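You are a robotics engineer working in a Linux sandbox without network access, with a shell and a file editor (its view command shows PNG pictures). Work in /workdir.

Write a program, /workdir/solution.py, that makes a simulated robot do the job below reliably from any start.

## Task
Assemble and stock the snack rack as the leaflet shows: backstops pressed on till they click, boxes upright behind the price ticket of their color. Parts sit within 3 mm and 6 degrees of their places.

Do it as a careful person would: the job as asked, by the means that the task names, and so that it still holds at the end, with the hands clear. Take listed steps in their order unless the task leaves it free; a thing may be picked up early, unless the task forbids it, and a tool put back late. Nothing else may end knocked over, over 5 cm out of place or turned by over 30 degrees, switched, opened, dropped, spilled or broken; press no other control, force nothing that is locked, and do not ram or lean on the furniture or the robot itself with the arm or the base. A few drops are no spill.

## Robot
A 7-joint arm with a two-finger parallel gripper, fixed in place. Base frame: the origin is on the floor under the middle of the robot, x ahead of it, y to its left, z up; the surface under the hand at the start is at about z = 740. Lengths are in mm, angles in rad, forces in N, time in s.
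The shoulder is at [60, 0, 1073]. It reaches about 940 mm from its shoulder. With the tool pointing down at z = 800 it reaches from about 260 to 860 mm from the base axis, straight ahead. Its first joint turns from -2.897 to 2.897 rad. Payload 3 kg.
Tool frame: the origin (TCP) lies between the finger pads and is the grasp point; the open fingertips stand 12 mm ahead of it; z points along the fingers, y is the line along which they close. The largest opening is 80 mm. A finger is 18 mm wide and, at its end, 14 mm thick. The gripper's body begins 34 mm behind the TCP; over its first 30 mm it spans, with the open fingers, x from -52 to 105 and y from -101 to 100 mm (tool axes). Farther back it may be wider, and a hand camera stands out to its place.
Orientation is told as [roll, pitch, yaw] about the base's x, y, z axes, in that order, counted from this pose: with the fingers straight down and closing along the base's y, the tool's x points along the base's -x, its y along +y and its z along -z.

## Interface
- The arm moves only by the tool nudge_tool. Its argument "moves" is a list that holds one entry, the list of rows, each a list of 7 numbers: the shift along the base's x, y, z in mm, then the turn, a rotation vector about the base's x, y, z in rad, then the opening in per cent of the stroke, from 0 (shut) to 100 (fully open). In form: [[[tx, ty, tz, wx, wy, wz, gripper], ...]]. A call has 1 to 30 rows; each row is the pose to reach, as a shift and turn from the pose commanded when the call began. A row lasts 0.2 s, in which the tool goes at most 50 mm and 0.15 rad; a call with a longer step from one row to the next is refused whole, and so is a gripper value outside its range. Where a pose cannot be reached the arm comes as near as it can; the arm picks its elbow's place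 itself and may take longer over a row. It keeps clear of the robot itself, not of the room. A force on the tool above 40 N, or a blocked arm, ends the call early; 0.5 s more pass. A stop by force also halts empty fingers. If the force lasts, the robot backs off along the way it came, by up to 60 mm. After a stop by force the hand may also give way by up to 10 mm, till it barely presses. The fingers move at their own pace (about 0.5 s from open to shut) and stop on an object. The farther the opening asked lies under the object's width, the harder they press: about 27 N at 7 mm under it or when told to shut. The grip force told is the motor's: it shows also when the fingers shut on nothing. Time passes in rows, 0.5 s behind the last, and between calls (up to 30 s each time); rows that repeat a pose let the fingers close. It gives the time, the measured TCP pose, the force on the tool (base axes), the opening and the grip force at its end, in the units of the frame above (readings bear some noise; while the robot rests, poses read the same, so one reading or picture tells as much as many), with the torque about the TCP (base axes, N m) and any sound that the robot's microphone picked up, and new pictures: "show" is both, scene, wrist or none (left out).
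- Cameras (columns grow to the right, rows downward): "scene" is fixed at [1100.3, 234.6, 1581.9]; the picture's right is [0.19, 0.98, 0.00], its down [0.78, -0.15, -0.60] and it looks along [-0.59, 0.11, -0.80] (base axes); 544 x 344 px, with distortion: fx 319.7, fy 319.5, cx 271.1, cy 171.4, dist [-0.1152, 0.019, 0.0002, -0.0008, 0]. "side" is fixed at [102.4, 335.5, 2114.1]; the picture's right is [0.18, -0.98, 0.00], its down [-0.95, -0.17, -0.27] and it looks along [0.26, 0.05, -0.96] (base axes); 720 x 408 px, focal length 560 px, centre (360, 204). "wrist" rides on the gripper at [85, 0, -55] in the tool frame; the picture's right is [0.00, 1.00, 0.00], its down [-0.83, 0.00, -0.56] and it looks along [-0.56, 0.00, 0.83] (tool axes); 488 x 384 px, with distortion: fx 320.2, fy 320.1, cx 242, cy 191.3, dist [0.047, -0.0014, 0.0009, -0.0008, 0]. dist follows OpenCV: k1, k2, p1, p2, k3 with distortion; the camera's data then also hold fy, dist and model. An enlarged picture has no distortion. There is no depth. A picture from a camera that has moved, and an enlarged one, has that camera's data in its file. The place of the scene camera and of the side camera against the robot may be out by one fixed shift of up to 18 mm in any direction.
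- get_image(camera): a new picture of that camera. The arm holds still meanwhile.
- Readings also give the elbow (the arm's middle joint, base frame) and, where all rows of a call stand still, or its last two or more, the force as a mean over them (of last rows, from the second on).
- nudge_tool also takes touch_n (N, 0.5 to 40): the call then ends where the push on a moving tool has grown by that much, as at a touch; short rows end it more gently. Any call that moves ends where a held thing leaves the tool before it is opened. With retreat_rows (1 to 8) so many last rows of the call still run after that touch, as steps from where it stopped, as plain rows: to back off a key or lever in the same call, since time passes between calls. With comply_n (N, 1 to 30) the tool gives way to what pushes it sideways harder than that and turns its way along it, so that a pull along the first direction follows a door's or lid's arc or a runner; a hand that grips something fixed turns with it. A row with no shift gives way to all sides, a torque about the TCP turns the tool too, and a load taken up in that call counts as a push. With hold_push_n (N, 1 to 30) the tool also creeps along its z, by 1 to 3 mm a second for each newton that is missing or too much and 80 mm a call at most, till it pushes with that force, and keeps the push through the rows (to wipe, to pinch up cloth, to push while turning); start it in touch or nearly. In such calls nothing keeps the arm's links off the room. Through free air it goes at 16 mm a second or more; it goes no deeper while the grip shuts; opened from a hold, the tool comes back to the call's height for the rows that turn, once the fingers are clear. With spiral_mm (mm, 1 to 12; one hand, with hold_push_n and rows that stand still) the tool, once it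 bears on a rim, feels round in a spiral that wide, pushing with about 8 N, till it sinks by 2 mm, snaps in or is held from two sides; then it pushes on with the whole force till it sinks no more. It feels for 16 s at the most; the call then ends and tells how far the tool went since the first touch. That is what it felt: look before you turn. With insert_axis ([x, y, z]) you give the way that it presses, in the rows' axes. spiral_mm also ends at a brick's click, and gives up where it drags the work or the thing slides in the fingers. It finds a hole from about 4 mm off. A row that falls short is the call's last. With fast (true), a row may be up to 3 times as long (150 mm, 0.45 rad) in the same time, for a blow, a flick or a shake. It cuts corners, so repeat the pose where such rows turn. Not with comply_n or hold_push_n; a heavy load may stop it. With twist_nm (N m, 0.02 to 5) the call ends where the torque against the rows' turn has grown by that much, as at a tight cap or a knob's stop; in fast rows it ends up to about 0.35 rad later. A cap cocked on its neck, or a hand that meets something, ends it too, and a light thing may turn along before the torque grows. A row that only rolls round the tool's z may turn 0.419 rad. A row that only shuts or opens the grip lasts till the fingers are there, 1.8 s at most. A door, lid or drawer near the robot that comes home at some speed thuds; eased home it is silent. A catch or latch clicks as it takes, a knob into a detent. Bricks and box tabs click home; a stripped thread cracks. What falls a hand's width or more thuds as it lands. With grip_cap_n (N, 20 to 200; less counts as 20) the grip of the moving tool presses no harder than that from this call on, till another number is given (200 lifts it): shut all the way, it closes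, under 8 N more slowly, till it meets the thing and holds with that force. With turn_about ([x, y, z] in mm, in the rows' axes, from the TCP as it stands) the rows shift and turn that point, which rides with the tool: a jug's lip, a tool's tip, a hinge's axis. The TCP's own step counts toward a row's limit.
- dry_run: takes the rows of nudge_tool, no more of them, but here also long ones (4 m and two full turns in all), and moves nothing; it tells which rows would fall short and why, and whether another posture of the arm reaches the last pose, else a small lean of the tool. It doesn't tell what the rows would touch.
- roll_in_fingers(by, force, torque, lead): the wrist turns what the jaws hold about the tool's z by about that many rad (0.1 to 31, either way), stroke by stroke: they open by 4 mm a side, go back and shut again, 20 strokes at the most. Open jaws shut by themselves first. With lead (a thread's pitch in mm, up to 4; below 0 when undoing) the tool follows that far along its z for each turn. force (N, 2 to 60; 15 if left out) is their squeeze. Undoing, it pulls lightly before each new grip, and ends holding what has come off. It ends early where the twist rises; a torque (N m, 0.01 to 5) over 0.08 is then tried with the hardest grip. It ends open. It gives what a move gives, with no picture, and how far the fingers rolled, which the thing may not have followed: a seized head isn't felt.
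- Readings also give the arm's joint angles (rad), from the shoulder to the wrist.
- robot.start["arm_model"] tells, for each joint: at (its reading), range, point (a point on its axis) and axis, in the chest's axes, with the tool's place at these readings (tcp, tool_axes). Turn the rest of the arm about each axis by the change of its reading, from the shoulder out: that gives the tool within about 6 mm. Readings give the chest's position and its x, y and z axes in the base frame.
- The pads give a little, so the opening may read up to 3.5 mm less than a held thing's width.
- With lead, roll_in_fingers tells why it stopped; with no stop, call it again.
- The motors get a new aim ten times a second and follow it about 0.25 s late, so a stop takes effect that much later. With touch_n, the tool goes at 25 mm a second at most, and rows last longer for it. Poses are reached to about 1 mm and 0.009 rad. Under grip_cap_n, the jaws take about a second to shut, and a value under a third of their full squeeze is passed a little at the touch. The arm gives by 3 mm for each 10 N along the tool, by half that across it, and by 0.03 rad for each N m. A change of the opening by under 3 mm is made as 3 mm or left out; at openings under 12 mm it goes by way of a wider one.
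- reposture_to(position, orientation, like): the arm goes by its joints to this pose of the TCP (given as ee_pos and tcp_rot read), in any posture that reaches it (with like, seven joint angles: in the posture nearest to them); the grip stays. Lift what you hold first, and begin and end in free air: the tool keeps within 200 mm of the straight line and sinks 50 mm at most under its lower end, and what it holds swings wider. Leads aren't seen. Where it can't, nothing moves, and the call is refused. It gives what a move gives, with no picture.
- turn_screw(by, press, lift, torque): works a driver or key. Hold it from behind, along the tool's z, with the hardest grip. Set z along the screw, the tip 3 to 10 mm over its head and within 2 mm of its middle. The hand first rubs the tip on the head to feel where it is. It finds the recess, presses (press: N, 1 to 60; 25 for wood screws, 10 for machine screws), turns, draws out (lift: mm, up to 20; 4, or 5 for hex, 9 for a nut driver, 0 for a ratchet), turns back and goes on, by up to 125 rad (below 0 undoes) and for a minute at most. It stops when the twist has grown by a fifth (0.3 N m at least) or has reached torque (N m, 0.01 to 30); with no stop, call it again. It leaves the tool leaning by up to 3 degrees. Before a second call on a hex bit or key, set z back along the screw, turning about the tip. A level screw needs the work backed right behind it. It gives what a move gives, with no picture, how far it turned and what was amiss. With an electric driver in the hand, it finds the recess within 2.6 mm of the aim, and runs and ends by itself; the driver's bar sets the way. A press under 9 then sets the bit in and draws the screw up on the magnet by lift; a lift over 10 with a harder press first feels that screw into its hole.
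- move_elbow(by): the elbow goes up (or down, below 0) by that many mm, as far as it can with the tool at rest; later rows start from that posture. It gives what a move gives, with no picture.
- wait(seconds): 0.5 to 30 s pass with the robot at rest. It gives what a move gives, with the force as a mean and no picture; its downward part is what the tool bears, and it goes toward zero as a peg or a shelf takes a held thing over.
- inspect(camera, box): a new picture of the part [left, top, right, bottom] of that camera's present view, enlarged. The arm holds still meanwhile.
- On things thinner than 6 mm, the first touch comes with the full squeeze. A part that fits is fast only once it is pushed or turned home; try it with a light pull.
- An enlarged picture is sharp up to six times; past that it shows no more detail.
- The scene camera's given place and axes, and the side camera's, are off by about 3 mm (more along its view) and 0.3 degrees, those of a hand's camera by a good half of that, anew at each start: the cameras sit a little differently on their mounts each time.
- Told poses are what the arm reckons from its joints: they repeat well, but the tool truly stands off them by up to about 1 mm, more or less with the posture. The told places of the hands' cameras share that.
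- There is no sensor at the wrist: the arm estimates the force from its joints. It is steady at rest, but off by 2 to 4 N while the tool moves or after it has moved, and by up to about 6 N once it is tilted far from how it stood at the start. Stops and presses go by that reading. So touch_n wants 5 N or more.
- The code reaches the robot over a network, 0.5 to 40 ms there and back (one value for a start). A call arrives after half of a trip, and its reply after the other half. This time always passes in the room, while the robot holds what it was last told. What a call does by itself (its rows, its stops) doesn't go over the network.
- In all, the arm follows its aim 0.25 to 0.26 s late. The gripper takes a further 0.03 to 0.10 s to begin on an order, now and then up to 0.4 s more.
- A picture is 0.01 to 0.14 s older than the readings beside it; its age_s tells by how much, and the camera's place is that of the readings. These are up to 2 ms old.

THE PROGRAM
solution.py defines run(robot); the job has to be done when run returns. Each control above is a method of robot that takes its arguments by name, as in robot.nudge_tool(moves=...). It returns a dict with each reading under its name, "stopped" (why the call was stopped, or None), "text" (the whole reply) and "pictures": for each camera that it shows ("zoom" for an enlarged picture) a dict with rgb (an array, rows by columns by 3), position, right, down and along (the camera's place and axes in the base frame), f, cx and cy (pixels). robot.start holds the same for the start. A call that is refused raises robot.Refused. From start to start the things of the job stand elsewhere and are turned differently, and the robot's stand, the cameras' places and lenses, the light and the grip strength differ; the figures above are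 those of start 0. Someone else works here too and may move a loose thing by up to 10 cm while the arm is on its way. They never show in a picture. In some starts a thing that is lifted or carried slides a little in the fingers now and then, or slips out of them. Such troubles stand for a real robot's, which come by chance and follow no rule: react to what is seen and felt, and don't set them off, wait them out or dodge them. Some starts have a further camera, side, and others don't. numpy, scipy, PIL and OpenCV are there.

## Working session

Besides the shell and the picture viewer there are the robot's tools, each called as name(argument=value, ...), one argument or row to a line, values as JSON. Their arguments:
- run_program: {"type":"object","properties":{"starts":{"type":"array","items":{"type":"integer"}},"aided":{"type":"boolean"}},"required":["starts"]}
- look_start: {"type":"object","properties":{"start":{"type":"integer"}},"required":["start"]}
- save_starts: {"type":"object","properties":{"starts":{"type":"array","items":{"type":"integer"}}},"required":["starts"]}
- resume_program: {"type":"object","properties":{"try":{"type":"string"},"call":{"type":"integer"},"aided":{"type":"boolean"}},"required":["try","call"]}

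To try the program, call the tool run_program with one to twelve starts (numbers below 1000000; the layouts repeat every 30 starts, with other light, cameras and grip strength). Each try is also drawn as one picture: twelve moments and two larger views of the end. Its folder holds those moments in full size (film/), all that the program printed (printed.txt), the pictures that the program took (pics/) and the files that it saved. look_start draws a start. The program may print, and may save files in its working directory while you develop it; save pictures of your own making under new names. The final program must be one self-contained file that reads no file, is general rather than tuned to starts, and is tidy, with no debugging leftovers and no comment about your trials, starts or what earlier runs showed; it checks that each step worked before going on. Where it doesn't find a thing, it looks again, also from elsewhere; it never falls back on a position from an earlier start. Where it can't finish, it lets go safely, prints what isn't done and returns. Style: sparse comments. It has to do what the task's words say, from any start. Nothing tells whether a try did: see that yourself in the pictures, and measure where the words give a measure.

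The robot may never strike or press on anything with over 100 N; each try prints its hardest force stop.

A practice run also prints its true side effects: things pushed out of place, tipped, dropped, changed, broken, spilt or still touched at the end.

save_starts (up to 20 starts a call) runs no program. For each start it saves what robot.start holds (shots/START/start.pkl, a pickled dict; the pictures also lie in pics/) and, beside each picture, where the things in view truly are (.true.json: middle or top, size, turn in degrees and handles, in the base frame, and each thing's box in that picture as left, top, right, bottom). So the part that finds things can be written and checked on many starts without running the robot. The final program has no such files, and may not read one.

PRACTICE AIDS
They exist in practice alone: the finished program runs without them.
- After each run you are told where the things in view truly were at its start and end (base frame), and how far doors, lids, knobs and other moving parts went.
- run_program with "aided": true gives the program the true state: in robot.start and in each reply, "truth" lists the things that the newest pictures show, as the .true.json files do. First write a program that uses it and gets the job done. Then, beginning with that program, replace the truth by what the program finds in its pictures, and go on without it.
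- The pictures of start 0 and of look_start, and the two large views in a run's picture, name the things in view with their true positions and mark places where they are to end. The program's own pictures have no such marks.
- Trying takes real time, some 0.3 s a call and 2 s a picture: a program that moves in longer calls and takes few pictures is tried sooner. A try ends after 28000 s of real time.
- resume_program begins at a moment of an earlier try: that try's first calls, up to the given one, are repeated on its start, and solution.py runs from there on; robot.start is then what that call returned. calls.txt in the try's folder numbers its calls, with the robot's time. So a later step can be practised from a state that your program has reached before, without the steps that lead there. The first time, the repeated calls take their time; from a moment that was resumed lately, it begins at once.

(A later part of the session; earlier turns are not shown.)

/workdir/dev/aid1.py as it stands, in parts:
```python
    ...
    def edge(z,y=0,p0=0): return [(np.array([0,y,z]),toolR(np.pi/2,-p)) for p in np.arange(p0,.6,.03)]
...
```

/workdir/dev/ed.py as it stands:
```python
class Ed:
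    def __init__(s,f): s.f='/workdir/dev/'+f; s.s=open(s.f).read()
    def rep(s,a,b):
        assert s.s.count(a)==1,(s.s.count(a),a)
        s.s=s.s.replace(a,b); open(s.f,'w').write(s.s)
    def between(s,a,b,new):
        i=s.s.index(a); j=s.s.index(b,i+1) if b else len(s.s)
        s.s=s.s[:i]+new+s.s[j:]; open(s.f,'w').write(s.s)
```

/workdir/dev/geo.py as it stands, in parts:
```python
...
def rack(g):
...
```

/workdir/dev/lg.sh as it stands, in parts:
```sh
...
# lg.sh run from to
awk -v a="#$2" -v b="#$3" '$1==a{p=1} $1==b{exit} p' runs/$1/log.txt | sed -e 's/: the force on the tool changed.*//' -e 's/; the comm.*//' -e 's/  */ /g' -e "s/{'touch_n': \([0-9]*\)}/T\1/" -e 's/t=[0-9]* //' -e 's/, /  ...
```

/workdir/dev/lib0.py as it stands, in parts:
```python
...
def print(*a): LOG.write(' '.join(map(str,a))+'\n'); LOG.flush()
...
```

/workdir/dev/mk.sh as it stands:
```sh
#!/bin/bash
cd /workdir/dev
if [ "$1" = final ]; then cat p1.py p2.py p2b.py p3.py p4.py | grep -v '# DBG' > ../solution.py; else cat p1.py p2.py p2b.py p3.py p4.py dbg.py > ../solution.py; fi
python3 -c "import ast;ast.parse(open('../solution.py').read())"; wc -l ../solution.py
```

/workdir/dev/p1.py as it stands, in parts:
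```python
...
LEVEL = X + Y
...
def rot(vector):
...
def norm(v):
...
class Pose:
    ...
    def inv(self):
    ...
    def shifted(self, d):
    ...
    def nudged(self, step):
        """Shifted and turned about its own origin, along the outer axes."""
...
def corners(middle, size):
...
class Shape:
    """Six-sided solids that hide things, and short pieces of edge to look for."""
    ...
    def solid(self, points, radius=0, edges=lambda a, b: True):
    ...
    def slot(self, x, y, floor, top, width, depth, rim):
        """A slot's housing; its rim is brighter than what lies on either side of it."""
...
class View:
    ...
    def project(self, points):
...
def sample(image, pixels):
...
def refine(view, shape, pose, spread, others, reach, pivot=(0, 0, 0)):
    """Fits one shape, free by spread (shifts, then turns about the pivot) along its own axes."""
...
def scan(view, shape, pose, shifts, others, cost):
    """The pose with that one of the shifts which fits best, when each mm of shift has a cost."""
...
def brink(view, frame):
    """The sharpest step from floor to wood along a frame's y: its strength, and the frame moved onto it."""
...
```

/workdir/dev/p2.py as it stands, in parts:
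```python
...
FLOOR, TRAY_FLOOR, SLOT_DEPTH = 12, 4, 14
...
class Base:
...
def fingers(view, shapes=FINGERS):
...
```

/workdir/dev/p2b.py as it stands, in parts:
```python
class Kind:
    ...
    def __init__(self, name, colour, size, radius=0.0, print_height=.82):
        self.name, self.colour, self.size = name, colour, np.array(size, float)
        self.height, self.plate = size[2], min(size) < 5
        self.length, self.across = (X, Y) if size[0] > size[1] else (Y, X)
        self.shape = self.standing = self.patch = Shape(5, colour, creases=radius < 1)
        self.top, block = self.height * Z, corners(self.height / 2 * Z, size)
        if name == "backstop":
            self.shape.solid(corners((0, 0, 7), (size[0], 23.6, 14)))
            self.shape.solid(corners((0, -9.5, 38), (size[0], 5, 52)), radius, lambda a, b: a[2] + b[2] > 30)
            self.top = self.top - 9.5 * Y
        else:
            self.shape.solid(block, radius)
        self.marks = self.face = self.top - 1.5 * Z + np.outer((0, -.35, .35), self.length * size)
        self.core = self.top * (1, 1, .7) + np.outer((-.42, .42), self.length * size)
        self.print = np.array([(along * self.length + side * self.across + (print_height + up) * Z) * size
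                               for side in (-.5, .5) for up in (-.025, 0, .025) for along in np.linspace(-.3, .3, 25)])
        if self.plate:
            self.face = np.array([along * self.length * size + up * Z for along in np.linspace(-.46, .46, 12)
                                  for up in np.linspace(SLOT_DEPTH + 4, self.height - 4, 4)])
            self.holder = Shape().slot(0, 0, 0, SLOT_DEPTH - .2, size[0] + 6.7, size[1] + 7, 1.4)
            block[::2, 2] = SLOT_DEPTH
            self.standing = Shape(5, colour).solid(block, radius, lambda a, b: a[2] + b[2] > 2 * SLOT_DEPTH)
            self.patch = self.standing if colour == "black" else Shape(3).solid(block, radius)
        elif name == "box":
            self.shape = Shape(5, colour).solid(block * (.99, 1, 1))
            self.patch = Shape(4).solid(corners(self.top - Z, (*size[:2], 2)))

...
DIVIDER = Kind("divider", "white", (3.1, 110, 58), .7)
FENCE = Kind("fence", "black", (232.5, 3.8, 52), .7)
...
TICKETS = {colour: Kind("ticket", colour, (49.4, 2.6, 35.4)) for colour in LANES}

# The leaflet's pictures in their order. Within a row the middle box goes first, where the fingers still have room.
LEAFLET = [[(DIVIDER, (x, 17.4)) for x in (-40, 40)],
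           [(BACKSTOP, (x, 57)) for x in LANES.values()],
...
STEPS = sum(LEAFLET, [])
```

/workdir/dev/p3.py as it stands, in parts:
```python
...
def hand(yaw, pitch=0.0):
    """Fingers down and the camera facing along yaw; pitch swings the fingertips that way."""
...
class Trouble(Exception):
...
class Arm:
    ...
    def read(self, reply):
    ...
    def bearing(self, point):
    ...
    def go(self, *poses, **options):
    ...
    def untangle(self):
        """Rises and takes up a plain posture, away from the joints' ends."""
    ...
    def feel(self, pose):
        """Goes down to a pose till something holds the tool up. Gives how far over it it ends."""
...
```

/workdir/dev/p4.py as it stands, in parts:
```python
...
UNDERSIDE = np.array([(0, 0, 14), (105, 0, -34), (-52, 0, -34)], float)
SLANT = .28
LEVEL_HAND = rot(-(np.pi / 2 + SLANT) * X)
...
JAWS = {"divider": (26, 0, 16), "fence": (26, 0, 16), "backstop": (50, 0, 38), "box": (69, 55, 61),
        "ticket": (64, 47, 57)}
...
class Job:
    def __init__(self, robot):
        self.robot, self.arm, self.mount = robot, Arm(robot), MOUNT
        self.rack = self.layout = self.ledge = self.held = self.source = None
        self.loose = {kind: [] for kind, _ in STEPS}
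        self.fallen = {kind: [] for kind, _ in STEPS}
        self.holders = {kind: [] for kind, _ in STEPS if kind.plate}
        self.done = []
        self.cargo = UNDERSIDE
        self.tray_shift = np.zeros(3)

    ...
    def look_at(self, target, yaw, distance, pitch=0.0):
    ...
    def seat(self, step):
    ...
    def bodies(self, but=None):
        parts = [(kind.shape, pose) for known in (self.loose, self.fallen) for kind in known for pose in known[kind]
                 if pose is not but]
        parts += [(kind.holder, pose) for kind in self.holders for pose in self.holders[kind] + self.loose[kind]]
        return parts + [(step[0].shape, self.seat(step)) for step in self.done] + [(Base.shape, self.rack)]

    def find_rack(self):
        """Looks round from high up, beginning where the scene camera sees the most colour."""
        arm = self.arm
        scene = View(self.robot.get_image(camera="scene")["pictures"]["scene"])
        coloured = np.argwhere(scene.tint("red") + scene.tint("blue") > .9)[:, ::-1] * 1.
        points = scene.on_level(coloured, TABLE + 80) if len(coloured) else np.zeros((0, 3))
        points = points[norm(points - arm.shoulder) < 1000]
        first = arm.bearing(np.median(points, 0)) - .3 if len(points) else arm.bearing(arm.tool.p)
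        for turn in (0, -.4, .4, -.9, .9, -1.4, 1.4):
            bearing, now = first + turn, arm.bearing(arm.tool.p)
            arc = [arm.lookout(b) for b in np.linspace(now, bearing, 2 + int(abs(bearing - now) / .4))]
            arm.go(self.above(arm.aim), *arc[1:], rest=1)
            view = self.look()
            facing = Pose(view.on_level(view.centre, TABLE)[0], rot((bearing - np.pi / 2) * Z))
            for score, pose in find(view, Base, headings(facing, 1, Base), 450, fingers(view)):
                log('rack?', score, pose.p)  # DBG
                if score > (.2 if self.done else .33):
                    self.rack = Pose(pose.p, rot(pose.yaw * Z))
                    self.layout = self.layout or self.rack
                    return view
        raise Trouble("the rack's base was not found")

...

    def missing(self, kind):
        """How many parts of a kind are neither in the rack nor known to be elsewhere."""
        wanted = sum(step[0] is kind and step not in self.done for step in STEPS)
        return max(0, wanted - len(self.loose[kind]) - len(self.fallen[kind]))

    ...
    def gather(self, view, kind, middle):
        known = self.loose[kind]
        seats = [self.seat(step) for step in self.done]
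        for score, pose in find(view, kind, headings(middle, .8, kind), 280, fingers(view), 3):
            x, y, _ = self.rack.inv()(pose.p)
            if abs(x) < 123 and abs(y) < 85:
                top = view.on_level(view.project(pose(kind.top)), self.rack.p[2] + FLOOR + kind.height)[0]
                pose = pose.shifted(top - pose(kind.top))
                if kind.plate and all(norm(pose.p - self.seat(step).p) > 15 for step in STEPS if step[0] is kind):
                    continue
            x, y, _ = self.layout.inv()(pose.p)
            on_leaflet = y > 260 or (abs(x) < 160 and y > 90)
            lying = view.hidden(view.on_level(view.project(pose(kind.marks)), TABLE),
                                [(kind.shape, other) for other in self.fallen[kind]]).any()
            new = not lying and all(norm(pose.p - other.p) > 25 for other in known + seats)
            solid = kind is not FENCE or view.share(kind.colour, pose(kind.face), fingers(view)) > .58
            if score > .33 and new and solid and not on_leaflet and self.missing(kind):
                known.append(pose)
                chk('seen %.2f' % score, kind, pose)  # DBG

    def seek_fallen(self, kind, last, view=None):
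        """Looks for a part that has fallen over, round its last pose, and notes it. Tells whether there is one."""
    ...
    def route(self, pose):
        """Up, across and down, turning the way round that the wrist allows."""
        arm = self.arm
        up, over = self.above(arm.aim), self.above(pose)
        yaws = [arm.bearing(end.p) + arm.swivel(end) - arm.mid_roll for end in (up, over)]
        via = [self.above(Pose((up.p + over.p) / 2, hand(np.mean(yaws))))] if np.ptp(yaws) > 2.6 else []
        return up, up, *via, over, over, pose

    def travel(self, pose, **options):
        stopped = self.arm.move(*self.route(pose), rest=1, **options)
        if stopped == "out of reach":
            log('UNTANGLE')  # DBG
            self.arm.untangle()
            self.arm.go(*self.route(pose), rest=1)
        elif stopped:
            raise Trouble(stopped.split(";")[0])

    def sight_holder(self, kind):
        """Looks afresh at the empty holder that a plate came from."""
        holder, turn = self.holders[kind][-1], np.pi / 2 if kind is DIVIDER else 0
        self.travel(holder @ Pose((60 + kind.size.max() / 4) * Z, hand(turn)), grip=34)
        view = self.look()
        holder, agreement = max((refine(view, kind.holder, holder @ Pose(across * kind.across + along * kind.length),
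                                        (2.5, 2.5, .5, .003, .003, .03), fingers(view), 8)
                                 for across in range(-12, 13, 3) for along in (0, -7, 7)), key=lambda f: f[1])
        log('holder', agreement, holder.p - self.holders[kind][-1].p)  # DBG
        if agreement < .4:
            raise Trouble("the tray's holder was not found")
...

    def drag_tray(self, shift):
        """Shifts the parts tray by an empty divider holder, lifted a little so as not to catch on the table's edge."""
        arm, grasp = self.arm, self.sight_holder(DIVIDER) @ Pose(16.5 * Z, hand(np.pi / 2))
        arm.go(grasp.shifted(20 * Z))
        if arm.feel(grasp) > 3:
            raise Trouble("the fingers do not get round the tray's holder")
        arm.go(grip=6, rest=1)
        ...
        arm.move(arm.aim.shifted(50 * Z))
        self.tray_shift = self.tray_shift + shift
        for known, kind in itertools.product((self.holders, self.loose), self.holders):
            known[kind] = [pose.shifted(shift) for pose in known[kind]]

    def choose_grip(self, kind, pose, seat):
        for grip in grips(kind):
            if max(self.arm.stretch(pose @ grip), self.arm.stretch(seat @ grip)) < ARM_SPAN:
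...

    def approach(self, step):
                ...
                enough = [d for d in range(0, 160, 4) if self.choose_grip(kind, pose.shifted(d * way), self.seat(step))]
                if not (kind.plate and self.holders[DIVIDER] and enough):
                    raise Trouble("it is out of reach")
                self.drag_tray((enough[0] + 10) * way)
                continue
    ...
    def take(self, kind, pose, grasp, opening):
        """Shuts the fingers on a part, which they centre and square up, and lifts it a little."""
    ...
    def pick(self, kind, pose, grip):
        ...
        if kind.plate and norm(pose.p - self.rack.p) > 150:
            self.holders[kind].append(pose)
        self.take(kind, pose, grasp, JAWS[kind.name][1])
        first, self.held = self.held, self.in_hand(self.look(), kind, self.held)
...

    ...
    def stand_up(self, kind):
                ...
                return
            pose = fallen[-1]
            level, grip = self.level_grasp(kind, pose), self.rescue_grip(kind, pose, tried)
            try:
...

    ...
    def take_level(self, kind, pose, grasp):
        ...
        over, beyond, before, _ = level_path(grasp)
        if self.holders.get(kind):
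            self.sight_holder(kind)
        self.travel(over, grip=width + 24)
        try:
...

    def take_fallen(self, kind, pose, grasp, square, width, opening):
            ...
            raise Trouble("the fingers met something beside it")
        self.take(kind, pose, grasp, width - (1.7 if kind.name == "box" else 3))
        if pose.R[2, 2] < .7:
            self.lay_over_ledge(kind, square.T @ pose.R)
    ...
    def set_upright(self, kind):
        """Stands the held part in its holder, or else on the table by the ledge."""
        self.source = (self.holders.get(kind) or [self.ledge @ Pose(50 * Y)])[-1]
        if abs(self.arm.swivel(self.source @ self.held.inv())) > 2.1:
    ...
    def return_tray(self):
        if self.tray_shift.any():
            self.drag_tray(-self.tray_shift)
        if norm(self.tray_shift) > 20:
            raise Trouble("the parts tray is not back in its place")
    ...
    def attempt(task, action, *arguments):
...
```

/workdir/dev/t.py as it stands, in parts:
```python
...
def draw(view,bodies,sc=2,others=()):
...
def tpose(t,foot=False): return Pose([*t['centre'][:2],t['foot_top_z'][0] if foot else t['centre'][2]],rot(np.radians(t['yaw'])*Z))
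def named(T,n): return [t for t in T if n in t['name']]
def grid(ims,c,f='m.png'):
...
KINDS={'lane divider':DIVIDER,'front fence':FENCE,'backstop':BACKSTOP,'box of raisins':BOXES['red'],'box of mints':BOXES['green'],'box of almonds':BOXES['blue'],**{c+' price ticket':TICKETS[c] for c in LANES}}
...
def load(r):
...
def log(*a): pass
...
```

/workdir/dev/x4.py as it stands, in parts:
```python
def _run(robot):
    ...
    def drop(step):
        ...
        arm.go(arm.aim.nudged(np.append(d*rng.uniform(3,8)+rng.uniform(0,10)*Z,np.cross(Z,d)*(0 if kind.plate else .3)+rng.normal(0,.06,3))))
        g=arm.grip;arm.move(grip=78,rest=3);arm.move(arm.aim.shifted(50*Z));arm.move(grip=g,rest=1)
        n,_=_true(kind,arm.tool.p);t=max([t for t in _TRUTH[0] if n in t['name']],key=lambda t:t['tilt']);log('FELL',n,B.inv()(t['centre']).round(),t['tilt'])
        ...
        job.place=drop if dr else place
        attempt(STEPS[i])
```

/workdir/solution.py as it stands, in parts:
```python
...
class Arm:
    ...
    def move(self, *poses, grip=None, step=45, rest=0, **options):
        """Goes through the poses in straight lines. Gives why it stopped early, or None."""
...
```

```bash
cd /workdir; F(){ sed -e 's/: the force on the tool.*//' -e 's/; the comm.*//' -e 's/  */ /g' -e "s/{'touch_n': \([0-9]*\)}/T\1/" -e 's/t=[0-9]* //' -e 's/, / /g'| cut -c1-130 | grep -v 'pic '; }; grep -A2 'rescue grip' runs/022_start67/log.txt | F | head -12;  grep -B5 'AGAIN do stopped' runs/022_start72/log.txt | F; grep -A12 'holder 0.85' runs/022_start70/log.txt | F; tail -3 runs/022_start70/log.txt | F; cat runs/022_start70/printed.txt | tail -5;  grep -B2 -A2 UNTANGLE runs/022_start72/log.txt | sed 's/  */ /g' | cut -c1-250
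```

```text
 rescue grip 55.05639421544807 73.05639421544808 [ 1.53 -0. 28.99] [ 0.01 0.01 -1. ] short -1.1
 #79 2 [0. 0. 0.] g52.1 [654.6 200.0 756.3] F [0.3 1.0 0.3] w 52.0 0.1 
RESCUE it is not in the fingers
--
 rescue grip 55.950242568011866 73.95024256801187 [ 2.94 -15.99 29.38] [ 0.01 0.01 -1. ] short -1.2
 #93 2 [0. 0. 0.] g53.0 [647.7 184.7 756.4] F [0.2 0.8 0.1] w 53.0 0.0 
RESCUE it is not in the fingers
--
 rescue grip 55.525896829480274 73.52589682948027 [ 2.24 -47.99 29.21] [ 0.01 0.01 -1. ] short -0.3
 #122 2 [0. 0. 0.] g52.5 [605.9 140.7 756.4] F [0.3 -0.4 0.1] w 53.0 0.3 
RESCUE it is not in the fingers
--
 #349 12 [-251.4 121. 31.6] g64.0 [525.3 302.3 1092.3] F [-0.1 0.7 1.2] w 64.0 0.1 
 seen 0.36 blue price err [-1115.2 -118.1 760.2] yaw -169.7 tilt 0.0/90
 #351 15 [-117.1 282.7 -274. ] g64.0 [407.1 585.2 858.2] F [-2.3 0.5 2.7] w 64.0 0.1 ['stopped in row 15
AGAIN do stopped in row 15
holder 0.8599115965277663 [-12.25 -9.04 -0.16]
 #258 30 [-492.2 405.1 155.7] g26.6 [146.7 396.2 972.7] F [1.3 0.9 0.4] w 26.2 0.1 
 #259 2 [0. 0. 0.] g26.6 [146.8 396.0 972.6] F [0.8 0.8 0.0] w 26.2 0.1 
 #260 15 [ -23.9 -23.6 -190.3] g26.6 [122.4 372.0 782.2] F [0.0 -0.7 1.5] w 26.2 0.0 
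 #261 2 [ 0. 0. -30.] g26.6 [122.9 372.5 752.3] F [-1.2 -0.3 2.1] w 26.2 0.1 
 #262 12 [23.9 23.6 -9.7] g26.6 T9 [147.1 396.3 742.1] F [-1.2 -1.0 2.5] w 26.2 0.0 
 #263 3 [ 1.5 1.5 10.5] g26.6 [148.0 397.7 753.1] F [-0.6 -1.7 1.2] w 26.2 0.1 
 #264 2 [0. 0. 0.] g0.0 [148.4 397.7 752.9] F [-0.6 -1.3 1.4] w 1.9 27.3 
 #265 4 [ 0. 0. 45.] g0.0 [148.5 397.0 797.7] F [-0.5 -1.7 2.0] w 1.9 27.0 
 #266 19 [ -1.5 -1.5 174.5] g0.0 [146.8 396.1 972.3] F [0.3 -0.2 0.0] w 1.9 27.1 
 #267 30 [ 480. -414.4 -64.7] g0.0 [626.6 -18.1 907.8] F [-0.1 0.6 1.3] w 1.9 27.1 
 #268 1 [0. 0. 0.] g0.0 [626.6 -18.2 907.7] F [-0.3 0.5 1.2] w 1.9 27.1 
 #269 5 [ 0. 0. -107.2] g0.0 [627.5 -18.1 801.3] F [0.7 1.8 3.1] w 1.9 27.2 
RESULT FAIL blue ticket stopped in row 5: the held thing left the tool
 #337 3 [ 0. 0. 60.] g57.0 [558.4 26.2 1130.6] F [-0.1 0.4 -0.4] w 57.4 0.0 
real 555 cpu 52
 #219 pic 55 wrist
 #220 t=383 12 [ 8.4 -8.9 0. ] g66.0 [213.6, 405.8, 926.4] F [-0.2, 0.0, 0.4] w 65.6 0.2 ['out of reach, approached as far as the arm can: row 9 (row 9: joint 1 ']
UNTANGLE
 #221 t=384 4 [ 0. 0. 146.5] g66.0 [213.3, 405.6, 1073.4] F [-0.4, -1.3, -1.3] w 65.6 0.1 
 #223 t=390 11 [ 4.8 12.7 -266.6] g66.0 [213.4, 405.3, 926.5] F [-0.6, -0.5, 0.5] w 65.6 0.1 
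```

View /workdir/runs/022_start72/film.png

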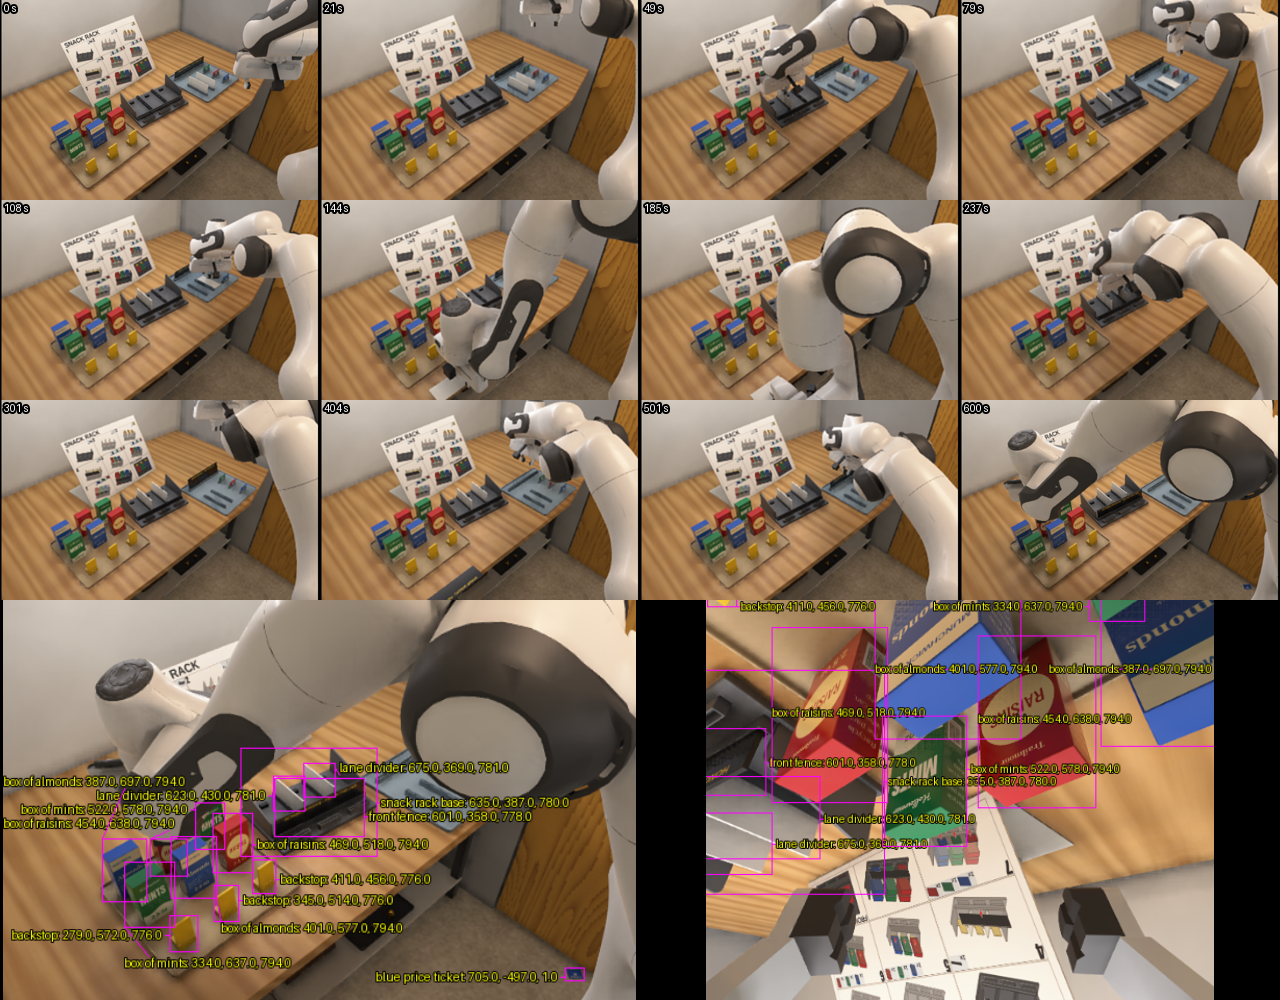

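```bash
cd /workdir; cat > /tmp/a.py <<'EOF'
exec(open('dev/t.py').read())
import json
O=[]
for s in range(30):
    T=json.load(open(glob.glob(f'shots/{s}/**/*scene*.true.json',recursive=True)[0]));T=T if isinstance(T,list) else T.get('things',T)
    f=named(T,'fence');P=[t for t in T if 'divider' in t['name']]+[named(T,c+' price') for c in ('blue','red','green')]
    if f and len(P)==5 and all(P):
        F=tpose(f[0]);O.append(sorted([list(F.inv()(t['centre'])[:2]) for t in P[:2]])+[F.inv()(t[0]['centre'])[:2] for t in P[2:]])
O=np.array(O);print(len(O),O.mean(0).ravel(),O.std(0).ravel())
V,B=load('runs/022_start82');ims=[]
v=V[6];F=tpose(named(v.truth,'fence')[0],1)
for z in (0,6):
    xs,ys=np.meshgrid(np.arange(-170,170,.6),np.arange(60,-280,-.6));im=sample(v.rgb,v.project(F(np.stack([xs,ys,0*xs+z],-1)))).copy()
    for x in range(-150,151,50):
        for y in range(50,-251,-50): cv2.circle(im,(int((x+170)/.6),int((60-y)/.6)),2,(255,0,255),-1)
    ims.append(im)
d=pickle.load(open('shots/22/start.pkl','rb'));sh=np.add(d["chest position"], d["arm_model"]["point"][0])
i=[i for i,v in enumerate(V) if 'no edge' in v.tag][0]
frame=B@Pose((B.inv()(sh)[0]-280,-230,0))
for v in V[i-1:i+1]:
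    s,frame=brink(v,frame);print(s,frame.inv()([sh,B.p]),frame.yaw-B.yaw)
grid(ims,2)
for t in pickle.load(open('runs/022_start82/tr.pkl','rb'))[40:52:3]: print(t['n'],np.array(t['q']))
EOF
python3 /tmp/a.py; grep -c dry runs/022_start82/calls.txt
```

```text
30 [ -99.85 -130.02  -44.89 -130.02   65.14 -180.     65.05 -119.99   65.07  -59.91] [0.7  0.62 0.74 0.5  0.84 0.49 0.65 0.51 0.54 0.39]
0.2666585445404053 [[ 296.86 -304.14  333.58]
 [ 439.18  265.67    0.  ]] -0.05199999999999949
0.36634016036987305 [[ 295.64 -305.32  333.58]
 [ 440.23  263.91    0.  ]] -0.04799999999999904
57 [ 0.38  0.59 -0.26  1.75  0.1   0.83 -0.55]
60 [ 0.44  0.39 -0.37  1.52  0.12  1.55 -0.08]
66 [ 0.41  0.57 -0.28  1.64 -0.09  1.15 -0.83]
83 [ 1.24  0.22  0.38  1.93 -0.29  1.53 -0.31]
22
```

View /workdir/m.png

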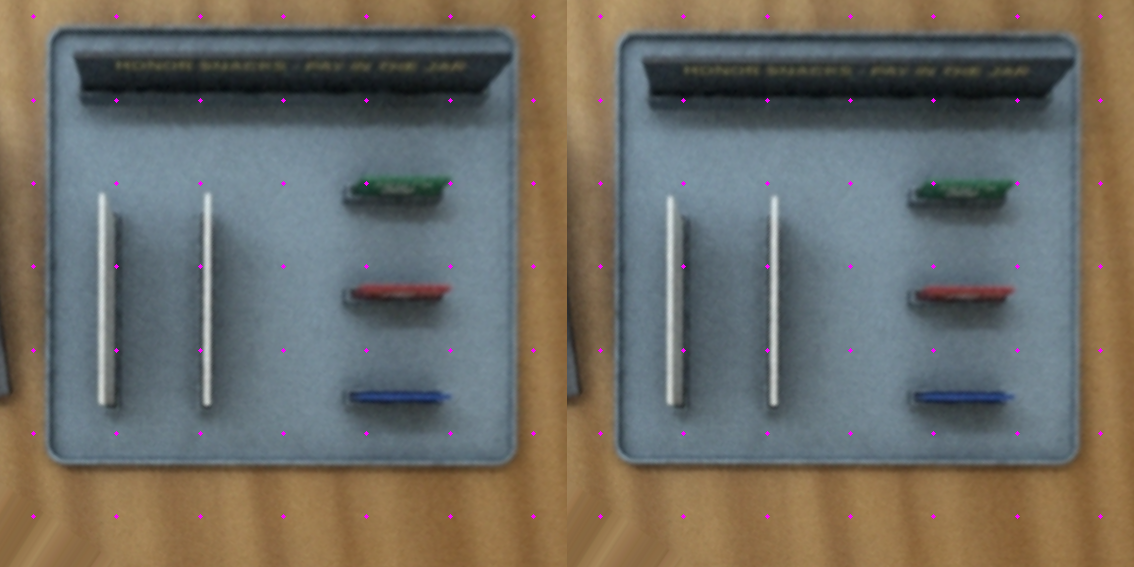

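```bash
cd /workdir; python3 - <<'EOF'
import sys;sys.path.insert(0,'dev')
from ed import Ed
e=Ed('p2b.py')
e.rep("            self.holder = Shape().slot(0, 0, 0, SLOT_DEPTH - .2, size[0] + 6.7, size[1] + 7, 1.4)\n","")
e.rep("\n# The leaflet's pictures",'''HOLDERS = {DIVIDER: [(-100, -40), (-45, -40)], FENCE: [(0, 90)],
           **{ticket: [(65, -90), (65, -30), (65, 30)] for ticket in TICKETS.values()}}


def tray_shape():
    shape = Shape(8)
    for kind in DIVIDER, FENCE, TICKETS["red"]:
        for x, y in HOLDERS[kind]:
            shape.slot(x, y, 0, SLOT_DEPTH - .2, kind.size[0] + 6.7, kind.size[1] + 7, 1.4)
    for out, along in ((X, Y), (-X, Y), (Y, X), (-Y, X)):
        rim = corners(out * (138.5, 128.5, 0) + 3 * Z, along * (264, 244, 0) + 3 * abs(out) + 6 * Z)
        shape.solid(rim, 1, lambda a, b: a[2] + b[2] > 10 and norm(a - b) > 10)
    return shape


TRAY = tray_shape()

# The leaflet's pictures''')
e=Ed('p4.py')
e.rep("self.rack = self.layout = self.ledge = self.held = self.source = None","self.rack = self.layout = self.tray = self.ledge = self.held = self.source = None")
e.rep("        self.holders = {kind: [] for kind, _ in STEPS if kind.plate}\n        self.done = []\n","        self.holders, self.done = {}, []\n")
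e.between("        parts += [(kind.holder, pose)","    def find_rack(",'''        parts += [(step[0].shape, self.seat(step)) for step in self.done]
        return parts + [(Base.shape, self.rack)] + ([(TRAY, self.tray)] if self.tray else [])

''')
e.rep("    def missing(",'''    def track_tray(self):
        """Looks at the parts tray and refits it, with the plates that stand on it."""
        view = self.look_at(self.tray(-20 * Y), self.arm.bearing(self.tray.p), 300, -.3)
        others = fingers(view) + [body for body in self.bodies() if body[0] is not TRAY]
        shifts = np.array(list(itertools.product(range(-36, 37, 4), range(-36, 37, 4), [0])))
        guesses = [scan(view, TRAY, self.tray @ Pose(R=rot(turn * Z)), shifts, others, .1) for turn in (-.07, 0, .07)]
        tray, agreement = max((refine(view, TRAY, guess, (3, 3, .5, 1e-5, 1e-5, .04), others, 8) for guess in guesses),
                              key=lambda f: f[1])
        log('tray', round(agreement, 2), tray.p - self.tray.p, round(tray.yaw - self.tray.yaw, 3))  # DBG
        if agreement < .45:
            raise Trouble("the parts tray could not be made out")
        self.move_tray(tray)

    def move_tray(self, tray):
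        for kind in HOLDERS:
            self.loose[kind] = [tray @ self.tray.inv() @ pose for pose in self.loose[kind]]
        self.tray, self.tray_shift = tray, self.tray_shift + (tray.p - self.tray.p) * LEVEL

    def missing(''')
e.between("    def sight_holder(","        if arm.feel(grasp) > 3:",'''    def drag_tray(self, shift):
        """Shifts the parts tray by an empty divider holder, lifted a little so as not to catch on the table's edge."""
        arm, grasp = self.arm, self.tray @ Pose((*HOLDERS[DIVIDER][1], 16.5), hand(np.pi / 2))
        self.travel(grasp.shifted(20 * Z), grip=34)
''')
e.between("        self.tray_shift = self.tray_shift + shift\n","\n    def choose_grip","        self.move_tray(self.tray.shifted(shift))\n        self.track_tray()\n")
e.rep("kind.plate and self.holders[DIVIDER] and enough","kind.plate and self.tray and enough")
e.rep("                self.drag_tray((enough","                self.track_tray()\n                self.drag_tray((enough")
e.rep("            self.holders[kind].append(pose)\n",'''            holders = [Pose((*place, 0)) for place in HOLDERS[kind]]
            middle = self.tray.p if self.tray else np.mean([p.p for other in HOLDERS for p in self.loose[other]], 0)
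            self.holders[kind] = min(holders, key=lambda holder: norm((pose @ holder.inv()).p - middle))
            self.tray = self.tray or pose @ self.holders[kind].inv()
''')
e.rep('''        if self.holders.get(kind):
            self.sight_holder(kind)
''','''        arm.untangle()
''')
e.rep("(self.holders.get(kind) or [self.ledge @ Pose(50 * Y)])[-1]","self.tray @ self.holders[kind] if kind in self.holders else self.ledge @ Pose(50 * Y)")
e.rep('''            pose = fallen[-1]
''','''            if kind.plate and self.tray:
                self.track_tray()
            pose = fallen[-1]
''')
e.rep('''        if self.tray_shift.any():
            self.drag_tray(-self.tray_shift)
        if norm(self.tray_shift) > 20:''','''        if norm(self.tray_shift) > 15:
            self.track_tray()
            self.drag_tray(-self.tray_shift)
        if norm(self.tray_shift) > 15:''')
e.rep("        return up, up, *via, over, over, pose\n","        down = [pose.shifted(height * Z) for height in np.arange(15, min(75, over.p[2] - pose.p[2]), 15)[::-1]]\n        return up, up, *via, over, over, *down, pose\n")
e.rep("SLANT = .28","SLANT = .4")
e.rep('''        arm = self.arm
        frame = self.layout @''','''        arm = self.arm
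        arm.untangle()
        frame = self.layout @''')
e.rep('''        self.take(kind, pose, grasp, width - (1.7 if kind.name == "box" else 3))
''','''        # A plate that leans is tipped up a little before both fingers bear on it.
        for squeeze in (3, 6, 9, 12) if kind.plate else (1.7,):
            arm.go(grip=width - squeeze, rest=1)
            if arm.holding:
                break
        self.take(kind, pose, grasp, min(arm.grip, arm.opening - 2.5))
''')
EOF
grep -n "holder" dev/p4.py | cut -c1-110
cat > /tmp/a.py <<'EOF'
exec(open('dev/t.py').read())
ims=[]
rng=np.random.default_rng(0)
for r in ('022_start82','022_start72','021_start63','020_start63'):
  V,B=load('runs/'+r)
  for i in [i for i,v in enumerate(V) if 'fallen?' in v.tag and 'divider' in v.tag][:2]:
    v=V[i-1];F=tpose(named(v.truth,'fence')[0],1)@Pose(-90*Y) if named(v.truth,'fence') else None
    if not F: continue
    others=fingers(v)+[(KINDS[u['name']].shape,tpose(u,1)) for u in v.truth if u['name'] in KINDS and u['tilt']<5]
    T=F.nudged(np.r_[rng.uniform(-30,30,2),0,0,0,rng.uniform(-.1,.1)]);t0=time.time()
    shifts = np.array(list(itertools.product(range(-36, 37, 4), range(-36, 37, 4), [0])))
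    guesses = [scan(v, TRAY, T @ Pose(R=rot(turn * Z)), shifts, others, .1) for turn in (-.07, 0, .07)]
    R=[refine(v, TRAY, guess, (3, 3, .5, 1e-5, 1e-5, .04), others, 8) for guess in guesses];p,a=max(R,key=lambda f:f[1])
    print(r,np.array([a for _,a in R]),p.p-F.p,round(p.yaw-F.yaw,3),round(time.time()-t0));ims.append(draw(v,[(TRAY,p)],1,others))
grid(ims[:3],3)
EOF
python3 /tmp/a.py
```

```text
76:        self.holders, self.done = {}, []
312:        """Shifts the parts tray by an empty divider holder, lifted a little so as not to catch on the tab
316:            raise Trouble("the fingers do not get round the tray's holder")
384:            holders = [Pose((*place, 0)) for place in HOLDERS[kind]]
386:            self.holders[kind] = min(holders, key=lambda holder: norm((pose @ holder.inv()).p - middle))
387:            self.tray = self.tray or pose @ self.holders[kind].inv()
676:        """Stands the held part in its holder, or else on the table by the ledge."""
677:        self.source = self.tray @ self.holders[kind] if kind in self.holders else self.ledge @ Pose(50 * Y
022_start82 [0.22 0.46 0.59] [ 0.14  1.61 -0.14] -0.001 6
022_start72 [0.69 0.45 0.26] [ 0.81 -0.11  0.62] 0.0 6
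022_start72 [0.7  0.58 0.5 ] [ 0.63 -0.53  0.62] 0.001 6
021_start63 [0.16 0.23 0.62] [ 1.47  0.95 -0.14] 0.012 5
021_start63 [0.6  0.6  0.33] [ 1.1   0.51 -0.42] 0.011 5
020_start63 [0.38 0.72 0.48] [ 0.17  0.91 -0.13] 0.01 5
020_start63 [0.23 0.32 0.73] [0.36 0.92 0.08] 0.008 5
```

```bash
cd /workdir; python3 - <<'EOF'
import sys;sys.path.insert(0,'dev')
from ed import Ed
e=Ed('p4.py')
e.between("            middle = self.tray.p if self.tray","        self.take(kind, pose, grasp, JAWS",'''            self.tray = self.tray or pose @ holders[0].inv()
            self.holders[kind] = min(holders, key=lambda holder: norm(self.tray(holder.p) - pose.p))
''')
e.rep('''                known.append(pose)
''','''                known.append(pose)
                if kind is FENCE and norm(pose.p - self.rack.p) > 150:
                    self.tray = pose @ Pose((*HOLDERS[FENCE][0], 0)).inv()
''')
e.rep('''if agreement < .45:
            raise Trouble("the parts tray''','''if agreement < .42:
            raise Trouble("the parts tray''')
e=Ed('x4.py')
e.rep("        attempt(STEPS[i])","        attempt(STEPS[i])\n    job.return_tray()")
e.rep("arm.move(grip=78,rest=3)","[arm.move(grip=arm.opening+w,rest=3) for w in (4,20)]")
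EOF
bash dev/mk.sh; cat dev/x4.py >> solution.py
```

```text
1503 ../solution.py
```

run_program(
  starts=[70,67,82],
  aided=true,
)

```text
start 70: the program ran to its end; ended at 523 s after 283 calls; force stops 0; side effects: none; picture: runs/023_start70/film.png
truly, at the start (base frame, mm): snack rack base middle [565.0, 327.0, 780.0], turned -41.0 degrees; front fence middle [857.0, 175.0, 770.0], turned -42.0 degrees; lane divider middle [696.0, 144.0, 773.0], turned -42.0 degrees; lane divider middle [737.0, 107.0, 773.0], turned -42.0 degrees; red price ticket middle [826.0, 42.0, 762.0], turned -42.0 degrees; green price ticket middle [866.0, 87.0, 762.0], turned -42.0 degrees; blue price ticket middle [786.0, -3.0, 762.0], turned -42.0 degrees; box of raisins middle [435.0, 632.0, 794.0], turned -43.0 degrees; box of raisins middle [447.0, 512.0, 794.0], turned -43.0 degrees; box of mints middle [501.0, 570.0, 794.0], turned -43.0 degrees; box of mints middle [315.0, 635.0, 794.0], turned -43.0 degrees; box of almonds middle [370.0, 693.0, 794.0], turned -43.0 degrees; box of almonds middle [381.0, 573.0, 794.0], turned -43.0 degrees; backstop middle [258.0, 571.0, 776.0], turned -43.0 degrees; backstop middle [323.0, 511.0, 776.0], turned -43.0 degrees; backstop middle [387.0, 451.0, 776.0], turned -43.0 degrees
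truly, at the end (base frame, mm): snack rack base middle [565.0, 327.0, 780.0], turned -41.0 degrees; front fence middle [901.0, 221.0, 742.0], turned -42.0 degrees; lane divider middle [548.0, 366.0, 781.0], turned -41.0 degrees; lane divider middle [607.0, 314.0, 781.0], turned 139.0 degrees; red price ticket middle [826.0, 39.0, 762.0], turned -42.0 degrees; green price ticket middle [866.0, 84.0, 762.0], turned -42.0 degrees; blue price ticket middle [786.0, -6.0, 762.0], turned -42.0 degrees; box of raisins middle [435.0, 632.0, 794.0], turned -43.0 degrees; box of raisins middle [447.0, 512.0, 794.0], turned -43.0 degrees; box of mints middle [501.0, 570.0, 794.0], turned -43.0 degrees; box of mints middle [315.0, 635.0, 794.0], turned -43.0 degrees; box of almonds middle [370.0, 693.0, 794.0], turned -43.0 degrees; box of almonds middle [381.0, 573.0, 794.0], turned -43.0 degrees; backstop middle [258.0, 571.0, 776.0], turned -43.0 degrees; backstop middle [323.0, 511.0, 776.0], turned -43.0 degrees; backstop middle [387.0, 451.0, 776.0], turned -43.0 degrees

start 67: the program ran to its end; ended at 711 s after 386 calls; force stops 1, the hardest at 44 N; side effects: none; picture: runs/023_start67/film.png
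truly, at the start (base frame, mm): snack rack base middle [496.0, 451.0, 780.0], turned -34.0 degrees; front fence middle [767.0, 260.0, 770.0], turned -50.0 degrees; lane divider middle [604.0, 255.0, 773.0], turned -50.0 degrees; lane divider middle [639.0, 212.0, 773.0], turned -50.0 degrees; red price ticket middle [716.0, 134.0, 762.0], turned -50.0 degrees; green price ticket middle [763.0, 172.0, 762.0], turned -50.0 degrees; blue price ticket middle [670.0, 96.0, 762.0], turned -50.0 degrees; box of raisins middle [308.0, 712.0, 794.0], turned -45.0 degrees; box of raisins middle [316.0, 592.0, 794.0], turned -45.0 degrees; box of mints middle [372.0, 648.0, 794.0], turned -45.0 degrees; box of mints middle [188.0, 719.0, 794.0], turned -45.0 degrees; box of almonds middle [245.0, 775.0, 794.0], turned -45.0 degrees; box of almonds middle [252.0, 655.0, 794.0], turned -45.0 degrees; backstop middle [130.0, 657.0, 776.0], turned -45.0 degrees; backstop middle [192.0, 595.0, 776.0], turned -45.0 degrees; backstop middle [254.0, 533.0, 776.0], turned -45.0 degrees
truly, at the end (base frame, mm): snack rack base middle [496.0, 451.0, 780.0], turned -34.0 degrees; front fence middle [471.0, 414.0, 778.0], turned -34.0 degrees; lane divider middle [473.0, 488.0, 781.0], turned -34.0 degrees; lane divider middle [539.0, 444.0, 781.0], turned -34.0 degrees; red price ticket middle [711.0, 137.0, 762.0], turned -51.0 degrees; green price ticket middle [757.0, 175.0, 762.0], turned -51.0 degrees; blue price ticket middle [522.0, 347.0, 770.0], turned 146.0 degrees; box of raisins middle [308.0, 712.0, 794.0], turned -45.0 degrees; box of raisins middle [316.0, 592.0, 794.0], turned -45.0 degrees; box of mints middle [372.0, 648.0, 794.0], turned -45.0 degrees; box of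 mints middle [188.0, 719.0, 794.0], turned -45.0 degrees; box of almonds middle [245.0, 775.0, 794.0], turned -45.0 degrees; box of almonds middle [252.0, 655.0, 794.0], turned -45.0 degrees; backstop middle [130.0, 657.0, 776.0], turned -45.0 degrees; backstop middle [192.0, 595.0, 776.0], turned -45.0 degrees; backstop middle [254.0, 533.0, 776.0], turned -45.0 degrees

start 82: the program crashed; ended at 1279 s after 649 calls; force stops 0; side effects: sr divider is still touched; picture: runs/023_start82/film.png
truly, at the start (base frame, mm): snack rack base middle [566.0, 297.0, 780.0], turned -42.0 degrees; front fence middle [842.0, 141.0, 770.0], turned -50.0 degrees; lane divider middle [678.0, 135.0, 773.0], turned -50.0 degrees; lane divider middle [714.0, 92.0, 773.0], turned -50.0 degrees; red price ticket middle [792.0, 14.0, 762.0], turned -50.0 degrees; green price ticket middle [838.0, 53.0, 762.0], turned -50.0 degrees; blue price ticket middle [746.0, -24.0, 762.0], turned -50.0 degrees; box of raisins middle [399.0, 578.0, 794.0], turned -46.0 degrees; box of raisins middle [404.0, 458.0, 794.0], turned -46.0 degrees; box of mints middle [462.0, 513.0, 794.0], turned -46.0 degrees; box of mints middle [279.0, 587.0, 794.0], turned -46.0 degrees; box of almonds middle [337.0, 643.0, 794.0], turned -46.0 degrees; box of almonds middle [341.0, 523.0, 794.0], turned -46.0 degrees; backstop middle [219.0, 527.0, 776.0], turned -46.0 degrees; backstop middle [280.0, 464.0, 776.0], turned -46.0 degrees; backstop middle [341.0, 400.0, 776.0], turned -46.0 degrees
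truly, at the end (base frame, mm): snack rack base middle [566.0, 297.0, 780.0], turned -42.0 degrees; front fence middle [805.0, 68.0, 755.0], turned -38.0 degrees; lane divider middle [549.0, 338.0, 781.0], turned -42.0 degrees; lane divider middle [648.0, 34.0, 755.0], turned -38.0 degrees; red price ticket middle [782.0, -26.0, 762.0], turned -38.0 degrees; green price ticket middle [820.0, 21.0, 762.0], turned -38.0 degrees; blue price ticket middle [577.0, 190.0, 770.0], turned -42.0 degrees; box of raisins middle [399.0, 578.0, 794.0], turned -46.0 degrees; box of raisins middle [404.0, 458.0, 794.0], turned -46.0 degrees; box of mints middle [462.0, 513.0, 794.0], turned -46.0 degrees; box of mints middle [279.0, 587.0, 794.0], turned -46.0 degrees; box of almonds middle [337.0, 643.0, 794.0], turned -46.0 degrees; box of almonds middle [341.0, 523.0, 794.0], turned -46.0 degrees; backstop middle [219.0, 527.0, 776.0], turned -46.0 degrees; backstop middle [280.0, 464.0, 776.0], turned -46.0 degrees; backstop middle [341.0, 400.0, 776.0], turned -46.0 degrees
Traceback (most recent call last):
  File "solution.py", line 1500, in run
    try: _run(_Spy(robot))
         ~~~~^^^^^^^^^^^^^
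  File "solution.py", line 1524, in _run
    job.return_tray()
    ~~~~~~~~~~~~~~~^^
  File "solution.py", line 1413, in return_tray
    self.drag_tray(-self.tray_shift)
    ~~~~~~~~~~~~~~^^^^^^^^^^^^^^^^^^
  File "solution.py", line 1026, in drag_tray
    raise Trouble("the fingers do not get round the tray's holder")
<run_path>.Trouble: the fingers do not get round the tray's holder
```

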